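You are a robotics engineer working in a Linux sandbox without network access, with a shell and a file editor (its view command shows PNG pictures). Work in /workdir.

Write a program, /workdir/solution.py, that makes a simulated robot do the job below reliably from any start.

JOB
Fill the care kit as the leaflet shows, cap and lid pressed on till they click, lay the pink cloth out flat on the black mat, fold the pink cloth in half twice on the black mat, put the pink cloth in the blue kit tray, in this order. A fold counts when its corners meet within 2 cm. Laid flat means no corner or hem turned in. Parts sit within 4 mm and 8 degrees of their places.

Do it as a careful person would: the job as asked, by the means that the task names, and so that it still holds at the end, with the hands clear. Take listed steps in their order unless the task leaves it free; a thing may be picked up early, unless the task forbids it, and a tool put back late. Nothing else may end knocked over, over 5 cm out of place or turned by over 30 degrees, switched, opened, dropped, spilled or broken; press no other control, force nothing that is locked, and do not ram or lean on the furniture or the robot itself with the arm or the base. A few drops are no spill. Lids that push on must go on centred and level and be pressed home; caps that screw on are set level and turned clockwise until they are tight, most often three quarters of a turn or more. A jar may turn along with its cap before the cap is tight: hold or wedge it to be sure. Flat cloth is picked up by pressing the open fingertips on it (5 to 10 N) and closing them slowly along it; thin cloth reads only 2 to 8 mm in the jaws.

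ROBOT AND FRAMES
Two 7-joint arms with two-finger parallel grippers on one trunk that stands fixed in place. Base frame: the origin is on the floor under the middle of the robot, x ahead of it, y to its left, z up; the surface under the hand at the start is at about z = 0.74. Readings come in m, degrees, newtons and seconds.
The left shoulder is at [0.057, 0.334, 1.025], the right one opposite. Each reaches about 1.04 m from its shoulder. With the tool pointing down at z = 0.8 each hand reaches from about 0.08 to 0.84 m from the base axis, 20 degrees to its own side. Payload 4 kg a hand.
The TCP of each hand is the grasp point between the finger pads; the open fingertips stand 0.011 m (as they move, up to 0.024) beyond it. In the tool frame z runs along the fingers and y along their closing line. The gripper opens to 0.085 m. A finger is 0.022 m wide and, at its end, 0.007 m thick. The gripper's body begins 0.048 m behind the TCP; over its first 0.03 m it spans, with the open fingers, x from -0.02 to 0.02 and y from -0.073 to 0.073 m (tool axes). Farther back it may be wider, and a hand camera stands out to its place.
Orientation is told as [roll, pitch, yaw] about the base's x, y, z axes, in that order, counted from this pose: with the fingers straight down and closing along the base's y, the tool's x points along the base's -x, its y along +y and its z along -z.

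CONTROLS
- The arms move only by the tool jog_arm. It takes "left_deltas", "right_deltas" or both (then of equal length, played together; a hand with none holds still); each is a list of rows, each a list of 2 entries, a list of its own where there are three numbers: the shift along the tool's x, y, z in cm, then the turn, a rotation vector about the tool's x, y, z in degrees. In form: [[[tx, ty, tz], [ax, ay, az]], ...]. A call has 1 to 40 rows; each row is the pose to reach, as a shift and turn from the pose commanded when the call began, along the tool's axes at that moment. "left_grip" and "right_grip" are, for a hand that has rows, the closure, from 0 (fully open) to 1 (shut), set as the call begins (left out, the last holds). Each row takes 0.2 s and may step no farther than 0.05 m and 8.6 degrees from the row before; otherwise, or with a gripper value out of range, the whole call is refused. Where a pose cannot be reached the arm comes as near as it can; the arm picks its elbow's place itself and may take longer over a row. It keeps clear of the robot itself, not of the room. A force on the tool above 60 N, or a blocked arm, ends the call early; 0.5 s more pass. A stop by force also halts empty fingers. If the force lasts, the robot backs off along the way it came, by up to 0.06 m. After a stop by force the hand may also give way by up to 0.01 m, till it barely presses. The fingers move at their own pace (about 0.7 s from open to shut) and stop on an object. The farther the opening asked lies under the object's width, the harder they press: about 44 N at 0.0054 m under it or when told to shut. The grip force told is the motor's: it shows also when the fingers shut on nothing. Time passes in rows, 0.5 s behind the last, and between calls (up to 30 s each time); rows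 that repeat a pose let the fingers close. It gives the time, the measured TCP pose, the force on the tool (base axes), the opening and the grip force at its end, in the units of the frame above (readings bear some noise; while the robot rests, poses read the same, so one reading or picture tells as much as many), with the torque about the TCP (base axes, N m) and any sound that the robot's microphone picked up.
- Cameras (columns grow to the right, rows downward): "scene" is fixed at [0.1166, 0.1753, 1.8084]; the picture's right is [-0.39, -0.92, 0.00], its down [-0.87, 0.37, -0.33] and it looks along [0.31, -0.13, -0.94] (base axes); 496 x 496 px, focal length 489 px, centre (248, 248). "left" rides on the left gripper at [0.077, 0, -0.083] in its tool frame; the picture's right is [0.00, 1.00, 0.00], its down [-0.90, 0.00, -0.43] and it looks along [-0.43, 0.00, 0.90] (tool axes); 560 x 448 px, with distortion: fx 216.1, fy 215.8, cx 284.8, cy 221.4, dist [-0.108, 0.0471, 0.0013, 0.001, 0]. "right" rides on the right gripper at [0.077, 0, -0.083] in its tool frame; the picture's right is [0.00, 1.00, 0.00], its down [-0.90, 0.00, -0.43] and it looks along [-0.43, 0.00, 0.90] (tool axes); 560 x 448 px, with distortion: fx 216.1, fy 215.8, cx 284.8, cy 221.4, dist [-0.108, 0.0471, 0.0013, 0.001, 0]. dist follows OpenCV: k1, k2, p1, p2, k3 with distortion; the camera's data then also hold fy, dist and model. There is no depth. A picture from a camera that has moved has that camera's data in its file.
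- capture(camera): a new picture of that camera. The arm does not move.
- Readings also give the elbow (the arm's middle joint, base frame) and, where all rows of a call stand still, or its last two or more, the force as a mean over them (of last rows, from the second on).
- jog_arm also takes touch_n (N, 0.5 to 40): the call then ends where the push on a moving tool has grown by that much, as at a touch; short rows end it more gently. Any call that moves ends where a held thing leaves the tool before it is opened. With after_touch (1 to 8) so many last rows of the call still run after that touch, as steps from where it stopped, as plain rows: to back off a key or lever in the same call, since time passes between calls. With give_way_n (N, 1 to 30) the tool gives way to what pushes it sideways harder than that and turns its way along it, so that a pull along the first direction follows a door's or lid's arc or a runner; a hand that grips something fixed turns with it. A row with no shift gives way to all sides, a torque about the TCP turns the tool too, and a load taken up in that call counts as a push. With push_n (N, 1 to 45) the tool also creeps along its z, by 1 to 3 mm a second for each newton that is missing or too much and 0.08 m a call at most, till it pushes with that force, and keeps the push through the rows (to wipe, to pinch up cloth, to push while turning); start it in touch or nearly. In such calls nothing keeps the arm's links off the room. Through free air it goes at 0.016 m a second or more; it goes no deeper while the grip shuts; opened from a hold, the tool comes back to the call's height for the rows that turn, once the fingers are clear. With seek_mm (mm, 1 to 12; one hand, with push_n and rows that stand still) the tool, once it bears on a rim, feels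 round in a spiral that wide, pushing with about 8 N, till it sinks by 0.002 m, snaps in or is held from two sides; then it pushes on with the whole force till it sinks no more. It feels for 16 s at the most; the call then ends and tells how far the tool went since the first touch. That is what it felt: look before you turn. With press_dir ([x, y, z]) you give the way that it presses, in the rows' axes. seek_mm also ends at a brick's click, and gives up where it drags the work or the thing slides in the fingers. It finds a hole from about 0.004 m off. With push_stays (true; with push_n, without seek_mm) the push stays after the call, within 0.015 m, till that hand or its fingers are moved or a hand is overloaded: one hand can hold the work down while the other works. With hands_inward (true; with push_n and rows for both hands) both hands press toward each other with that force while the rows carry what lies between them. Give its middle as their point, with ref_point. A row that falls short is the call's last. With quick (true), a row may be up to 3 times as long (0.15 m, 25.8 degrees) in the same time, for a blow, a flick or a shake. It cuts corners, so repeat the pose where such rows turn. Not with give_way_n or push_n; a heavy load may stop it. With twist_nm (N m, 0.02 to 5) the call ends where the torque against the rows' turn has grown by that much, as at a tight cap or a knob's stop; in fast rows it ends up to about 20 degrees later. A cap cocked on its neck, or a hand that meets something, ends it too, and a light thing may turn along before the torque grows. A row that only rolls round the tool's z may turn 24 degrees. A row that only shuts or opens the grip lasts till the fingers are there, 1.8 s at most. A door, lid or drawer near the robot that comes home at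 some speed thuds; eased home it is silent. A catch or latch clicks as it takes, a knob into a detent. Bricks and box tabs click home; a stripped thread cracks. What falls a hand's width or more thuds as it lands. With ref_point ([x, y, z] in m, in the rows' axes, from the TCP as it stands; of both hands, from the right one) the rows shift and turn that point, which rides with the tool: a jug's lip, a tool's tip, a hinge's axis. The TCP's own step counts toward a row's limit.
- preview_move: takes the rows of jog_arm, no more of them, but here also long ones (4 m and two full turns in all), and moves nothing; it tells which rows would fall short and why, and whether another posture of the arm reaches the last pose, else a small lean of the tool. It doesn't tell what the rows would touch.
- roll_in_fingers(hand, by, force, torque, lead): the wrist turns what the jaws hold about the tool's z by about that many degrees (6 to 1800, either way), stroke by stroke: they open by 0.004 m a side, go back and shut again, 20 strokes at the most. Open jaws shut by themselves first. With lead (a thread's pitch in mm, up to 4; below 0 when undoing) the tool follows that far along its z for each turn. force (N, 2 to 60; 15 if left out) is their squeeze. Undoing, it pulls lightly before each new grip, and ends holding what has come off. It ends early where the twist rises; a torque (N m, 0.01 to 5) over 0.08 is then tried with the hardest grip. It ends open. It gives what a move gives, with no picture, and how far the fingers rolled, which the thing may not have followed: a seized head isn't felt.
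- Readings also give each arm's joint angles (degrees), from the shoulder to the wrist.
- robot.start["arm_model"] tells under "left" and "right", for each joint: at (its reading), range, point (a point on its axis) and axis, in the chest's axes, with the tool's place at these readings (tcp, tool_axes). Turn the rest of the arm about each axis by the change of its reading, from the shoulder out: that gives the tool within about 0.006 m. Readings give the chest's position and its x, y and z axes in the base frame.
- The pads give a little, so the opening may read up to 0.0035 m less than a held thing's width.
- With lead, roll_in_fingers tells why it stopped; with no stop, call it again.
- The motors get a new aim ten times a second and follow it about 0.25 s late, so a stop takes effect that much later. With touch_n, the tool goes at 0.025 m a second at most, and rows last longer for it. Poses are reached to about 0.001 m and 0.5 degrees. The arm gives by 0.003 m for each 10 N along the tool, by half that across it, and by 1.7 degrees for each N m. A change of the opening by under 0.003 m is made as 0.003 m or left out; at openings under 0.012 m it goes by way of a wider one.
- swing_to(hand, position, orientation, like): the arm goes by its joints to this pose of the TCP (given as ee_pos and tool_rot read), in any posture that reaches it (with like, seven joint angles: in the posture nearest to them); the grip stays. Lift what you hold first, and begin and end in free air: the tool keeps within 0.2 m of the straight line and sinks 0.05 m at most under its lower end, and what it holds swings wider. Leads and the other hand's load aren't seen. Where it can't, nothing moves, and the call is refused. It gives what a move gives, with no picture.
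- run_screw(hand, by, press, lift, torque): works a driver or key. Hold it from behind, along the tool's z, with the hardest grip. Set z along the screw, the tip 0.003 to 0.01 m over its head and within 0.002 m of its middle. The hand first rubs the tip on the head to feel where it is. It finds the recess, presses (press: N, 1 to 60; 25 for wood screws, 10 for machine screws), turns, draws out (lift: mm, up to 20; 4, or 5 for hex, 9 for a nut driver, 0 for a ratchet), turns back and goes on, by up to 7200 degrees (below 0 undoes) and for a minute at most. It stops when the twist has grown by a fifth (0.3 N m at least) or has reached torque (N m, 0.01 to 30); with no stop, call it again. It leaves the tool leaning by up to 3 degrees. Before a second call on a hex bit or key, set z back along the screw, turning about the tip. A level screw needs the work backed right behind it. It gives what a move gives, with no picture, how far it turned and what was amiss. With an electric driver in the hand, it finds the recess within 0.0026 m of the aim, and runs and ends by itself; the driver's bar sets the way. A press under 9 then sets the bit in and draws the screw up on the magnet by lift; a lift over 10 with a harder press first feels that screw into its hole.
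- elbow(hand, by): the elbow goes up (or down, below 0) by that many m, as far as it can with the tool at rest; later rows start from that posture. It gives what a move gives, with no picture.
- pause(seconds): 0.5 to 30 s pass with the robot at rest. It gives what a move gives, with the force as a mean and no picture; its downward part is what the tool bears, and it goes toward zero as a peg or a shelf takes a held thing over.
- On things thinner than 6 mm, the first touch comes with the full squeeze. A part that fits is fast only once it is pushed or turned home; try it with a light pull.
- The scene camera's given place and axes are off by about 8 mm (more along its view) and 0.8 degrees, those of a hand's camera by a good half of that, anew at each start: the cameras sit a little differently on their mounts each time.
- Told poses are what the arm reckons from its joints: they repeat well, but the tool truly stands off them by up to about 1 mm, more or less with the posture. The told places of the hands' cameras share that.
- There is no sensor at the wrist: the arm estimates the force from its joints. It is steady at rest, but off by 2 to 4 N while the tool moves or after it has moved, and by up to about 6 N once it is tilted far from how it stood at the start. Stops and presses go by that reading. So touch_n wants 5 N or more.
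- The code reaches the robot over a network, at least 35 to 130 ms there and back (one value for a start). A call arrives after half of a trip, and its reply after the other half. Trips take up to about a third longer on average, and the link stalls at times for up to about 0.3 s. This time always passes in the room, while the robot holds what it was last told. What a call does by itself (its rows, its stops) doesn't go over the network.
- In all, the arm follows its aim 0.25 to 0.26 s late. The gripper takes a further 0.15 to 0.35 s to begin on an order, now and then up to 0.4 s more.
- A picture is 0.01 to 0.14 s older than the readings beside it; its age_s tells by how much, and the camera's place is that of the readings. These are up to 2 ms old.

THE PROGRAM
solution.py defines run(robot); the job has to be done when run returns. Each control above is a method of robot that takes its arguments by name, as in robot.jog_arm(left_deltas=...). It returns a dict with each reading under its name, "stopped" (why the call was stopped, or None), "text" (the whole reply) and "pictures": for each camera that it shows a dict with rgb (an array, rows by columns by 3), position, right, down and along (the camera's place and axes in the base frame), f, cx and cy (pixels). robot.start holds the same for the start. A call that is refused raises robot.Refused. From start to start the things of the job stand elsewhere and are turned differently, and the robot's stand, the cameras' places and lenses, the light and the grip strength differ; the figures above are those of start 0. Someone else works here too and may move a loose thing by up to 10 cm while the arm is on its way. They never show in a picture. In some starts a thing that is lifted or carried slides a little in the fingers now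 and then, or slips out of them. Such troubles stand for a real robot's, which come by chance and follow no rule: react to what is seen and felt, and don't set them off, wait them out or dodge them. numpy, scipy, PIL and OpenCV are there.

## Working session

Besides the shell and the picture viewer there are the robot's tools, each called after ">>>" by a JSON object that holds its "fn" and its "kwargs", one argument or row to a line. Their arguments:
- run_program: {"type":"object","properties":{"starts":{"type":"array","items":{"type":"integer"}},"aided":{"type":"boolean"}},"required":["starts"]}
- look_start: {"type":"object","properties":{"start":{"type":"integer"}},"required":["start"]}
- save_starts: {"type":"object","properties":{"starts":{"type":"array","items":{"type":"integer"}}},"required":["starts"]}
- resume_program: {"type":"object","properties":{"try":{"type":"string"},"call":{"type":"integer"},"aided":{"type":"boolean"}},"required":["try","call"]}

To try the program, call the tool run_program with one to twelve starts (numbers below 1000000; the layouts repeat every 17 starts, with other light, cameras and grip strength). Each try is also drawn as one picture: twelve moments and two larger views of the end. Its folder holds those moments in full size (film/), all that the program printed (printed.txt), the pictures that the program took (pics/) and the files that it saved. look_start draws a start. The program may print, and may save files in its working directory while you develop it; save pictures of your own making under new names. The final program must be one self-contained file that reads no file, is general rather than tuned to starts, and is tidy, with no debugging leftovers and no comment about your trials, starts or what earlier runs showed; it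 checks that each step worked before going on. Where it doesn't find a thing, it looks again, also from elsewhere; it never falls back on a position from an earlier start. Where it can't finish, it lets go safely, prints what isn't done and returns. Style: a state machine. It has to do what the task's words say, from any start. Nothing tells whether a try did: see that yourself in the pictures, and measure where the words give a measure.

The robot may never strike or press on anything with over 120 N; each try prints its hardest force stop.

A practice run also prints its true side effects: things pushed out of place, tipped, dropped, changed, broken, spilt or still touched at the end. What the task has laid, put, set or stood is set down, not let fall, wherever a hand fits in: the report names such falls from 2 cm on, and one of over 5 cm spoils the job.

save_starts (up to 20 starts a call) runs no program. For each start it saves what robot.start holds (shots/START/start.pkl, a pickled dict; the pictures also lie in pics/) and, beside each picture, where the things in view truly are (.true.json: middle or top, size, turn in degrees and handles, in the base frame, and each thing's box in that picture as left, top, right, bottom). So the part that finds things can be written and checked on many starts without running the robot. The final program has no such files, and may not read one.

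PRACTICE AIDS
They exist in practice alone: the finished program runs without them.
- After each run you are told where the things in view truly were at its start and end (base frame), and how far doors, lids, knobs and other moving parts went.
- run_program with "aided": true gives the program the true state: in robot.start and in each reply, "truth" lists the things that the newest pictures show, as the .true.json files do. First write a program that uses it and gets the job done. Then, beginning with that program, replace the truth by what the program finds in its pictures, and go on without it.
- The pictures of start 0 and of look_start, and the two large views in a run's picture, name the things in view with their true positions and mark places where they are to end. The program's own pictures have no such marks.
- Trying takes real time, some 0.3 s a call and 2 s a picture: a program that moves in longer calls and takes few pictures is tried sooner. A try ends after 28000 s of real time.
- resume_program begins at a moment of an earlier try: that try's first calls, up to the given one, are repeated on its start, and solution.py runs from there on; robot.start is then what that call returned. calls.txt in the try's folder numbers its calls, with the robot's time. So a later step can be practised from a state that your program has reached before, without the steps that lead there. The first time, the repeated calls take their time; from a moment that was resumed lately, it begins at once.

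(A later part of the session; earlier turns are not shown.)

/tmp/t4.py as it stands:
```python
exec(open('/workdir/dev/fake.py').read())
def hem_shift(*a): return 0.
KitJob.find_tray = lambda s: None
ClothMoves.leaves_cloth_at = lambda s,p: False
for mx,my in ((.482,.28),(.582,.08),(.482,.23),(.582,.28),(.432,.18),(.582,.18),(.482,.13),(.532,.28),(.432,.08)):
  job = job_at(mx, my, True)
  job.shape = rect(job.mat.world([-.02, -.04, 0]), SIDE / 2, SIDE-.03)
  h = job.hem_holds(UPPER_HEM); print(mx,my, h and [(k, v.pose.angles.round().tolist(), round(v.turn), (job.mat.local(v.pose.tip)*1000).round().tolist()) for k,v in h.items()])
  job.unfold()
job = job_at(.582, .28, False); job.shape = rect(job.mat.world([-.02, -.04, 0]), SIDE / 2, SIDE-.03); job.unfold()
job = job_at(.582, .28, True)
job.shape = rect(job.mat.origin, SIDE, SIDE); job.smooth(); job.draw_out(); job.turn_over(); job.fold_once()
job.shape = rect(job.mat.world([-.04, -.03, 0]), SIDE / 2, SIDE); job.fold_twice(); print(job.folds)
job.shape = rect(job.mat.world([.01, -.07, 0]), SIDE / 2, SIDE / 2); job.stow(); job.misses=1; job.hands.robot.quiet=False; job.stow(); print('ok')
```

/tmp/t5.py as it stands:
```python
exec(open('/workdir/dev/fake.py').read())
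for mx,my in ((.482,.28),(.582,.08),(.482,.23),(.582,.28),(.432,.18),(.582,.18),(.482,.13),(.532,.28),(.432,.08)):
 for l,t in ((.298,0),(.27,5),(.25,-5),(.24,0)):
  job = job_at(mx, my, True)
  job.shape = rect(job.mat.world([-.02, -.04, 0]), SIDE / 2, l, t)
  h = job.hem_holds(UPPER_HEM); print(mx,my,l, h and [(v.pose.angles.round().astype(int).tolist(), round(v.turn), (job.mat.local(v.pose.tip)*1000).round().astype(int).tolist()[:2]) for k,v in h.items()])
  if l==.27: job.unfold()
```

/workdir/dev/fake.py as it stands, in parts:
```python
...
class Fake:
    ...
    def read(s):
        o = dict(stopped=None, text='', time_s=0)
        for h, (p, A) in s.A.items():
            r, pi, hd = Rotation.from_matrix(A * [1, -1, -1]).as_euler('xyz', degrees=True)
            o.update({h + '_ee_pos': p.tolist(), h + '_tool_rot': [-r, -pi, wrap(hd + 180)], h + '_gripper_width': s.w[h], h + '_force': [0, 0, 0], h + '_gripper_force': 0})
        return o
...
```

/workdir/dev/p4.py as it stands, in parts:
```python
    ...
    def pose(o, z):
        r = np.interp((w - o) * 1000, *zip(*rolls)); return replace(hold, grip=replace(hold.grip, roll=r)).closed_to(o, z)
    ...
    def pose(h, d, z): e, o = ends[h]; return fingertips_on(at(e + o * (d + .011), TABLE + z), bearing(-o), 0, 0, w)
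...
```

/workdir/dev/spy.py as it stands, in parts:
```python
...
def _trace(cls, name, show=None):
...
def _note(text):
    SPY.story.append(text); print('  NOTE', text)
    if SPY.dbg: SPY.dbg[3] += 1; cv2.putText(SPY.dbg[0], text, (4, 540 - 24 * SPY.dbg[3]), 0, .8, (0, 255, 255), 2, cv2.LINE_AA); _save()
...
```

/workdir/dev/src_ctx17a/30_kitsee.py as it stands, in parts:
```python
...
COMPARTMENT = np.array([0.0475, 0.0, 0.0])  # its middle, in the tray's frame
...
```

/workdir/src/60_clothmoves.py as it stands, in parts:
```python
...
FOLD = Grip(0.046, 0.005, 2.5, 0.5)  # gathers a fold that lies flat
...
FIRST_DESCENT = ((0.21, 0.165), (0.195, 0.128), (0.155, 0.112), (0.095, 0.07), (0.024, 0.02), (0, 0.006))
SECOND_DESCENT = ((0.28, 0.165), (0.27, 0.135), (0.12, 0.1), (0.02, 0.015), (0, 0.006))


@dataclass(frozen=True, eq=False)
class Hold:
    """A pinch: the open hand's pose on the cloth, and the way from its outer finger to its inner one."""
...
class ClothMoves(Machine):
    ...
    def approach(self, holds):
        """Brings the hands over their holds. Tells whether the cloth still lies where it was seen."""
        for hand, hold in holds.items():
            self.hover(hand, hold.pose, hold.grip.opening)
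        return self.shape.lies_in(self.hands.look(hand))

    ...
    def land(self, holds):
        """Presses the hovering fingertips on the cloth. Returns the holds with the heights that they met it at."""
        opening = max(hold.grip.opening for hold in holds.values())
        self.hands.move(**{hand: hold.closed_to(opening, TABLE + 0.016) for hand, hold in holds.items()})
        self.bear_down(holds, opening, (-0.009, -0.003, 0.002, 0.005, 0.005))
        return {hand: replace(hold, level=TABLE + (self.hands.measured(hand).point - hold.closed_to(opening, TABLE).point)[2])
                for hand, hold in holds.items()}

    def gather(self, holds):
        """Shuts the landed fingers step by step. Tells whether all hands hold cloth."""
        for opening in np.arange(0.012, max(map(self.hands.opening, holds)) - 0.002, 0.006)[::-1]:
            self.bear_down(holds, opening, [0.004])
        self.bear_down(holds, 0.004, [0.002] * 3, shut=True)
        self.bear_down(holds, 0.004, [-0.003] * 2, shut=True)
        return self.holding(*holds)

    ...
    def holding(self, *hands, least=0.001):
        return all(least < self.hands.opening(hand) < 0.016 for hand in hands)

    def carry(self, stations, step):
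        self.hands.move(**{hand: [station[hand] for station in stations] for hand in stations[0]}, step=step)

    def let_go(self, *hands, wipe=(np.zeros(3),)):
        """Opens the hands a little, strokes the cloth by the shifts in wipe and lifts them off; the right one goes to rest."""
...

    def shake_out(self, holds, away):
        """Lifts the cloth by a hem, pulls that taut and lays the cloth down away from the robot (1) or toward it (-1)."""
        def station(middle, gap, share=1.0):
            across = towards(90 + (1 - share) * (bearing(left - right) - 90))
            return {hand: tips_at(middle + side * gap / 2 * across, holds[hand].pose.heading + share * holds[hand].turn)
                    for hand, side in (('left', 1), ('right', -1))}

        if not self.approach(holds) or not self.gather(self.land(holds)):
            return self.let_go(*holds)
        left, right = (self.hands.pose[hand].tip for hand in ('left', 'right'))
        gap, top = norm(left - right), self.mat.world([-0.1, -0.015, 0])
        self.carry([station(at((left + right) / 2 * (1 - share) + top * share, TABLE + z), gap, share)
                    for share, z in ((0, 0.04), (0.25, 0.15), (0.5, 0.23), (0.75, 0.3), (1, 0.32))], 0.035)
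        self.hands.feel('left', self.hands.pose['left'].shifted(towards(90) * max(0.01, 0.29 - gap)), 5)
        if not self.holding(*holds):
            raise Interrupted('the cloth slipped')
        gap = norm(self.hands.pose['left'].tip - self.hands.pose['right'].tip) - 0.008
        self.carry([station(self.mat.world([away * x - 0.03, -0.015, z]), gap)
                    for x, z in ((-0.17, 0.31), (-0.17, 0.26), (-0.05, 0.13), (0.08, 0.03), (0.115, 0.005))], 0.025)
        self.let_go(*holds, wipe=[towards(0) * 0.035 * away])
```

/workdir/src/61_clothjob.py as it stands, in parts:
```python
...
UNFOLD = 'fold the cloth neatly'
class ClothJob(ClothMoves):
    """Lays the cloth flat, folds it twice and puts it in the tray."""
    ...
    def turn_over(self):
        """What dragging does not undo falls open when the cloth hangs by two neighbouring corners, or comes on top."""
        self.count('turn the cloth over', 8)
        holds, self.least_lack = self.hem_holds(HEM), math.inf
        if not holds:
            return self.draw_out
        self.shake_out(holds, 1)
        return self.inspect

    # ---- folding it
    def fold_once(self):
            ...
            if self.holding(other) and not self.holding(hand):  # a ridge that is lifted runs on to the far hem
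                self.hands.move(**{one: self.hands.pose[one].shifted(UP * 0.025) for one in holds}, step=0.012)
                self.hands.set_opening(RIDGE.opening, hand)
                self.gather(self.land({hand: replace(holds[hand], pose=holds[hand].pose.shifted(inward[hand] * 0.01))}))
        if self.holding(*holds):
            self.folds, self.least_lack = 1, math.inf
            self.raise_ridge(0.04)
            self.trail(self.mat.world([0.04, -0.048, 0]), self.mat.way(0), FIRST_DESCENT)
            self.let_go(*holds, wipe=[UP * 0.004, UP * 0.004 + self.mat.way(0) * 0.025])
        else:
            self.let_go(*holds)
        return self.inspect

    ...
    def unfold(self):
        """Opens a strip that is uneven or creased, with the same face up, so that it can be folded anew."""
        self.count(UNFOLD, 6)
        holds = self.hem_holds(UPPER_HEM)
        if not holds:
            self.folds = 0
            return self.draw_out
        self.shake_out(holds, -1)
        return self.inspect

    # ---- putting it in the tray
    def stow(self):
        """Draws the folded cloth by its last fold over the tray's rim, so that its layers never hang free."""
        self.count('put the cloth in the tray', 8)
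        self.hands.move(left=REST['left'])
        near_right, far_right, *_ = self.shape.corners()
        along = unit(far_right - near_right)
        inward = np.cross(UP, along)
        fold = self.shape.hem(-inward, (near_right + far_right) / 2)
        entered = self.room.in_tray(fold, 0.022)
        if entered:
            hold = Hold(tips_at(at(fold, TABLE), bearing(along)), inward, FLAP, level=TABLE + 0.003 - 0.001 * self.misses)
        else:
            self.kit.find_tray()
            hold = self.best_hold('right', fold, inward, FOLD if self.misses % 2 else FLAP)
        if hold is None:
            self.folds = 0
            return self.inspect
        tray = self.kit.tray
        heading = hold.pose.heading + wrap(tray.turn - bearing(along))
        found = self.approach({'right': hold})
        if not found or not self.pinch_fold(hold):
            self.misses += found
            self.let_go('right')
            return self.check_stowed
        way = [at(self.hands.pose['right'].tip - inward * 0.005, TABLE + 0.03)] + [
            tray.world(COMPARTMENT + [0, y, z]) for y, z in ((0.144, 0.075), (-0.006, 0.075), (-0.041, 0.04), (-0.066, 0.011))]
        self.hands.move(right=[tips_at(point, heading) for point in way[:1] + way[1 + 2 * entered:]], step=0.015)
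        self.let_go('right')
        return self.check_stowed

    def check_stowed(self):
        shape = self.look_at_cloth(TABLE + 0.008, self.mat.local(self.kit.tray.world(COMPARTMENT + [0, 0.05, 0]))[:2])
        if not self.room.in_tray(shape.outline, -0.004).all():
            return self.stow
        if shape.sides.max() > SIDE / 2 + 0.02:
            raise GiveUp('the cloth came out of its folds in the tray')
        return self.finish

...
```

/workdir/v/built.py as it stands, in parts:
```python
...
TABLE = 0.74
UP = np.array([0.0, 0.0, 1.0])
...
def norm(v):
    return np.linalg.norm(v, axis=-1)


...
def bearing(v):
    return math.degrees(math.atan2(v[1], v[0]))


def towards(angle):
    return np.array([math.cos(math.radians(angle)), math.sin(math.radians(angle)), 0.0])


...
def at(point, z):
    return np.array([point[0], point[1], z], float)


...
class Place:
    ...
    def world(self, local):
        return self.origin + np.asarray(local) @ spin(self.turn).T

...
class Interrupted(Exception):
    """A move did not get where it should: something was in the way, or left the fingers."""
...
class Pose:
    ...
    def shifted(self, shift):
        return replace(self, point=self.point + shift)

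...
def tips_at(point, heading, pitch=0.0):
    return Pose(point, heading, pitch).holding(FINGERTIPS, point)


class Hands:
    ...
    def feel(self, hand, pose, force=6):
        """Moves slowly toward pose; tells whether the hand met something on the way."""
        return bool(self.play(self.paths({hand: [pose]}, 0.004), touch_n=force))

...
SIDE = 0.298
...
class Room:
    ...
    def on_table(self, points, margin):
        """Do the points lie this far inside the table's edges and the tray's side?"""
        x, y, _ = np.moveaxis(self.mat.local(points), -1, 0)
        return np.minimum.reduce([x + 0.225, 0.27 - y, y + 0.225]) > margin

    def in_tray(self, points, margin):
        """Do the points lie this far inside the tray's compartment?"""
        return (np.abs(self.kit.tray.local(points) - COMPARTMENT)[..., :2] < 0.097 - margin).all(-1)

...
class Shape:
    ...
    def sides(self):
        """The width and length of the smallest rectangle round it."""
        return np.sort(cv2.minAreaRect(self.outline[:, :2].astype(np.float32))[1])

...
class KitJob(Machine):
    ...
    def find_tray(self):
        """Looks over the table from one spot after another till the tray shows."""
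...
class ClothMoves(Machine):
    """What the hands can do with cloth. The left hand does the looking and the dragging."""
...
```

```bash
cd /workdir && cp -r src dev/src_ctx18a && python3 - <<'E'
import re
p='src/60_clothmoves.py'; s=open(p).read()
old=s[s.index("    def shake_out(self, holds, away):"):]
new='''    def shake_out(self, holds, slack, descent):
        """Lifts the cloth by a hem, pulls that taut (by slack at most) and lays the cloth down behind it.
        Tells whether it has."""
        def station(middle, gap, share=1.0):
            across = towards(90 + (1 - share) * (bearing(left - right) - 90))
            return {hand: tips_at(middle + side * gap / 2 * across, holds[hand].pose.heading + share * holds[hand].turn)
                    for hand, side in (('left', 1), ('right', -1))}

        if not self.approach(holds) or not self.gather(self.land(holds)):
            return False
        left, right = (self.hands.pose[hand].tip for hand in ('left', 'right'))
        gap, top = norm(left - right), self.mat.world([-0.1, -0.015, 0])
        self.carry([station(at((left + right) / 2 * (1 - share) + top * share, TABLE + z), gap, share)
                    for share, z in ((0, 0.04), (0.25, 0.15), (0.5, 0.23), (0.75, 0.3), (1, 0.32))], 0.035)
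        self.hands.feel('left', self.hands.pose['left'].shifted(towards(90) * max(0.01, min(slack, 0.29 - gap))), 5)
        if not self.holding(*holds):
            raise Interrupted('the cloth slipped')
        gap = norm(self.hands.pose['left'].tip - self.hands.pose['right'].tip) - 0.008
        self.carry([station(self.mat.world([x, -0.015, z]), gap) for x, z in descent], 0.025)
        return True
'''
s=s.replace(old,new)
s=s.replace('''SECOND_DESCENT = ((0.28, 0.165), (0.27, 0.135), (0.12, 0.1), (0.02, 0.015), (0, 0.006))
''','''SECOND_DESCENT = ((0.28, 0.165), (0.27, 0.135), (0.12, 0.1), (0.02, 0.015), (0, 0.006))
# How a hem is trailed down: the mat's x, and the height. Landing backward keeps a drooping hem from being tucked under.
LAYING_AWAY = ((-0.2, 0.31), (-0.2, 0.26), (-0.08, 0.13), (0.05, 0.03), (0.085, 0.005))
LAYING_TOWARD = ((0.14, 0.31), (0.14, 0.26), (0.02, 0.13), (-0.11, 0.04), (-0.155, 0.028), (-0.128, 0.005))
''')
open(p,'w').write(s)
p='src/61_clothjob.py'; s=open(p).read()
s=s.replace('''        self.shake_out(holds, 1)
        return self.inspect
''','''        laid = self.shake_out(holds, SIDE, LAYING_AWAY)
        self.let_go(*holds, wipe=[self.mat.way(0) * 0.035 * laid])
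        return self.inspect
''')
s=s.replace('''        self.shake_out(holds, -1)
        return self.inspect
''','''        self.shake_out(holds, SIDE - self.shape.sides.max() - 0.004, LAYING_TOWARD)
        self.let_go(*holds)
        return self.inspect
''')
s=s.replace("wipe=[UP * 0.004, UP * 0.004 + self.mat.way(0) * 0.025]","wipe=[UP * 0.006, UP * 0.006 + self.mat.way(0) * 0.025]")
s=s.replace('''        else:
            self.kit.find_tray()
            hold = self.best_hold''','''        else:
            if self.room.on_table(self.shape.outline, 0).all():  # else the cloth hides the tray
                self.kit.find_tray()
            hold = self.best_hold''')
s=s.replace('''        way = [at(self.hands.pose['right'].tip - inward * 0.005, TABLE + 0.03)] + [
            tray.world(COMPARTMENT + [0, y, z]) for y, z in ((0.144, 0.075), (-0.006, 0.075), (-0.041, 0.04), (-0.066, 0.011))]
''','''        end = -0.046 if hold.grip is FOLD else -0.066
        way = [at(self.hands.pose['right'].tip - inward * 0.005, TABLE + 0.03)] + [
            tray.world(COMPARTMENT + [0, y, z]) for y, z in ((0.144, 0.075), (end + 0.06, 0.075), (end + 0.025, 0.04), (end, 0.011))]
''')
s=s.replace('''        if not self.room.in_tray(shape.outline, -0.004).all():
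            return self.stow
''','''        if not self.room.in_tray(shape.outline, -0.012).all():  # an edge may lean on the tray's wall
            return self.stow
''')
open(p,'w').write(s)
E
diff -r dev/src_ctx18a src | grep -c '^[<>]'; grep -n COMPARTMENT src/30_kitsee.py; grep -n -A8 'STATE check_stowed' runs/09[145]*/log.txt | grep cloth_shape | cut -c1-220 | head -20
```

```text
33
9:COMPARTMENT = np.array([0.0475, 0.0, 0.0])  # its middle, in the tray's frame
33:    places = [Place(at(middle, TABLE) - COMPARTMENT[0] * towards(a), wrap(a)) for a in turn + np.arange(4) * 90]
runs/091_start76/log.txt-639-    cloth_shape (0.023, [([-14, -423], 111, 2.7), ([121, -409], 99, 1.1), ([115, -267], 101, 2.0), ([-23, -258], 110, 4.7)])
runs/091_start77/log.txt-818-    cloth_shape (0.0222, [([-34, -424], 92, 4.4), ([115, -431], 88, 0.3), ([113, -280], 107, 3.2), ([-32, -276], 92, 1.1)])
runs/091_start85/log.txt-703-    cloth_shape (0.0224, [([-28, -423], 94, 1.8), ([118, -430], 97, 0.8), ([129, -281], 90, 0.0), ([-18, -273], 92, 0.2)])
runs/091_start88/log.txt-717-    cloth_shape (0.0221, [([-27, -427], 95, 1.6), ([118, -421], 89, 0.1), ([114, -274], 93, 0.3), ([-33, -275], 94, 0.8)])
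runs/091_start99/log.txt-729-    cloth_shape (0.0198, [([-32, -140], 95, 1.1), ([90, -125], 117, 3.8), ([94, 8], 102, 3.9), ([-33, 2], 123, 7.6), ([-50, -22], 163, 22.8)])
runs/091_start99/log.txt-773-    cloth_shape (0.0226, [([-58, -279], 154, 17.9), ([-20, -408], 125, 6.2), ([112, -379], 100, 1.2), ([76, -236], 99, 3.2), ([-43, -248], 114, 7.5)])
runs/094_start121/log.txt-441-    cloth_shape (0.02, [([-66, -146], 90, 1.1), ([59, -134], 128, 5.6), ([77, 1], 90, 0.5), ([-71, 1], 90, 0.4)])
runs/094_start122/log.txt-442-    cloth_shape (0.0216, [([-27, -425], 98, 2.2), ([95, -411], 118, 3.9), ([105, -268], 93, 0.3), ([-44, -269], 86, 3.4)])
runs/094_start128/log.txt-506-    cloth_shape (0.0217, [([-30, -425], 89, 0.8), ([100, -422], 120, 5.8), ([121, -278], 93, 4.1), ([-33, -276], 92, 0.8)])
runs/094_start130/log.txt-566-    cloth_shape (0.0232, [([-14, -421], 117, 8.6), ([107, -413], 115, 2.5), ([112, -264], 109, 1.9), ([-28, -255], 100, 3.7), ([-29, -398], 170, 43.8)])
runs/094_start144/log.txt-612-    cloth_shape None
runs/094_start144/log.txt-664-    cloth_shape (0.0231, [([-34, -414], 102, 1.9), ([109, -417], 94, 1.1), ([126, -297], 114, 8.3), ([98, -271], 146, 11.9), ([50, -244], 97, 2.7), ([-16, -272], 163, 27.0), ([-45, -284], 96
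runs/095_start149/log.txt-628-    cloth_shape (0.0236, [([-15, -425], 118, 4.5), ([99, -421], 132, 5.9), ([127, -285], 127, 6.3), ([-25, -259], 95, 0.6)])
runs/095_start150/log.txt-544-    cloth_shape (0.0209, [([-25, -431], 89, 3.3), ([105, -449], 85, 5.4), ([144, -319], 112, 5.3), ([3, -275], 99, 5.3)])
runs/095_start154/log.txt-647-    cloth_shape (0.022, [([-28, -439], 90, 1.1), ([111, -408], 103, 1.9), ([86, -265], 111, 4.2), ([-54, -290], 93, 0.6)])
runs/095_start155/log.txt-511-    cloth_shape (0.0218, [([-27, -422], 85, 0.5), ([108, -413], 113, 2.5), ([115, -273], 97, 0.8), ([-33, -280], 115, 5.5)])
runs/095_start161/log.txt-691-    cloth_shape (0.0214, [([-22, -432], 91, 6.2), ([92, -428], 104, 2.7), ([114, -280], 94, 0.7), ([-30, -277], 99, 2.5)])
```

```bash
cd /workdir && sed -i 's/end = -0.046 if hold.grip is FOLD else -0.066/end = -0.05 if hold.grip is FOLD else -0.063/' src/61_clothjob.py && cat > dev/e42.py <<'E'
CAP = 330
_trace(ClothMoves, 'shake_out', lambda s, o, h, slack, d: SPY.story.append(('FLIP' if d is LAYING_AWAY else 'UNF') + ('' if o else '-miss')))
_holding0 = ClothMoves.holding
def _holding(self, *hands, least=0.001):
    if least > 0.002:
        if not self.tries.get(UNFOLD): return False
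        least = 0.0021
    return _holding0(self, *hands, least=least)
ClothMoves.holding = _holding
_inspect0 = ClothJob.inspect
def _inspect(self):
    global CAP
    folds = self.folds
    if folds: CAP = 600 if self.tries.get('fold the cloth again', 0) > 1 else 500
    if folds == 0 and self.tries.get(UNFOLD): CAP = 470
    state = _inspect0(self)
    if folds == 2 and not self.folds or state == self.unfold and self.hands.reading['time_s'] > 430: _note('REJECTED'); return None
    return state
ClothJob.inspect = _inspect
E
dev/mk.sh && python3 /tmp/t4.py 2>&1 | tail -15 | cut -c1-200; python3 /tmp/t5.py 2>&1 | tail -5 | cut -c1-200; dev/mk.sh dev/nokit.py dev/e42.py
```

```text
   r n5 tip[592, 153, -3] 0,3,3 w46 
   r n1 tip[592, 155, -7] 0,3,3 w42 
   r n1 tip[592, 158, -7] 0,3,3 w36 
   r n1 tip[592, 161, -7] 0,3,3 w30 
   r n1 tip[592, 164, -8] 0,3,3 w24 
   r n1 tip[592, 167, -8] 0,3,3 w18 
   r n1 tip[592, 170, -8] 0,3,3 w12 
   r n3 tip[592, 175, -6] 0,3,3 w4 
   r n2 tip[592, 175, -1] 0,3,3 w4 
   r n27 tip[622, -110, 11] 0,0,0 w4 
   r n2 tip[622, -110, 12] 0,0,0 w30 
   r n2 tip[622, -110, 12] 0,0,0 w30 
   r n5 tip[622, -110, 67] 0,0,0 w30 
   r n13 tip[408, -397, 288] 20,20,0 w30 
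ok
0.532 0.28 0.24 [([90, 0, 0], 0, [-62, 64]), ([75, 0, 0], 0, [-66, -152])]
0.432 0.08 0.298 [([90, 0, 0], 0, [-62, 71]), ([90, 0, 0], 0, [-62, -151])]
0.432 0.08 0.27 [([95, 0, 0], -5, [-72, 67]), ([95, 0, 0], -5, [-53, -154])]
0.432 0.08 0.25 [([85, 0, 0], 5, [-53, 72]), ([85, 0, 0], 5, [-72, -145])]
0.432 0.08 0.24 [([90, 0, 0], 0, [-62, 64]), ([75, 0, 0], 0, [-66, -152])]
```

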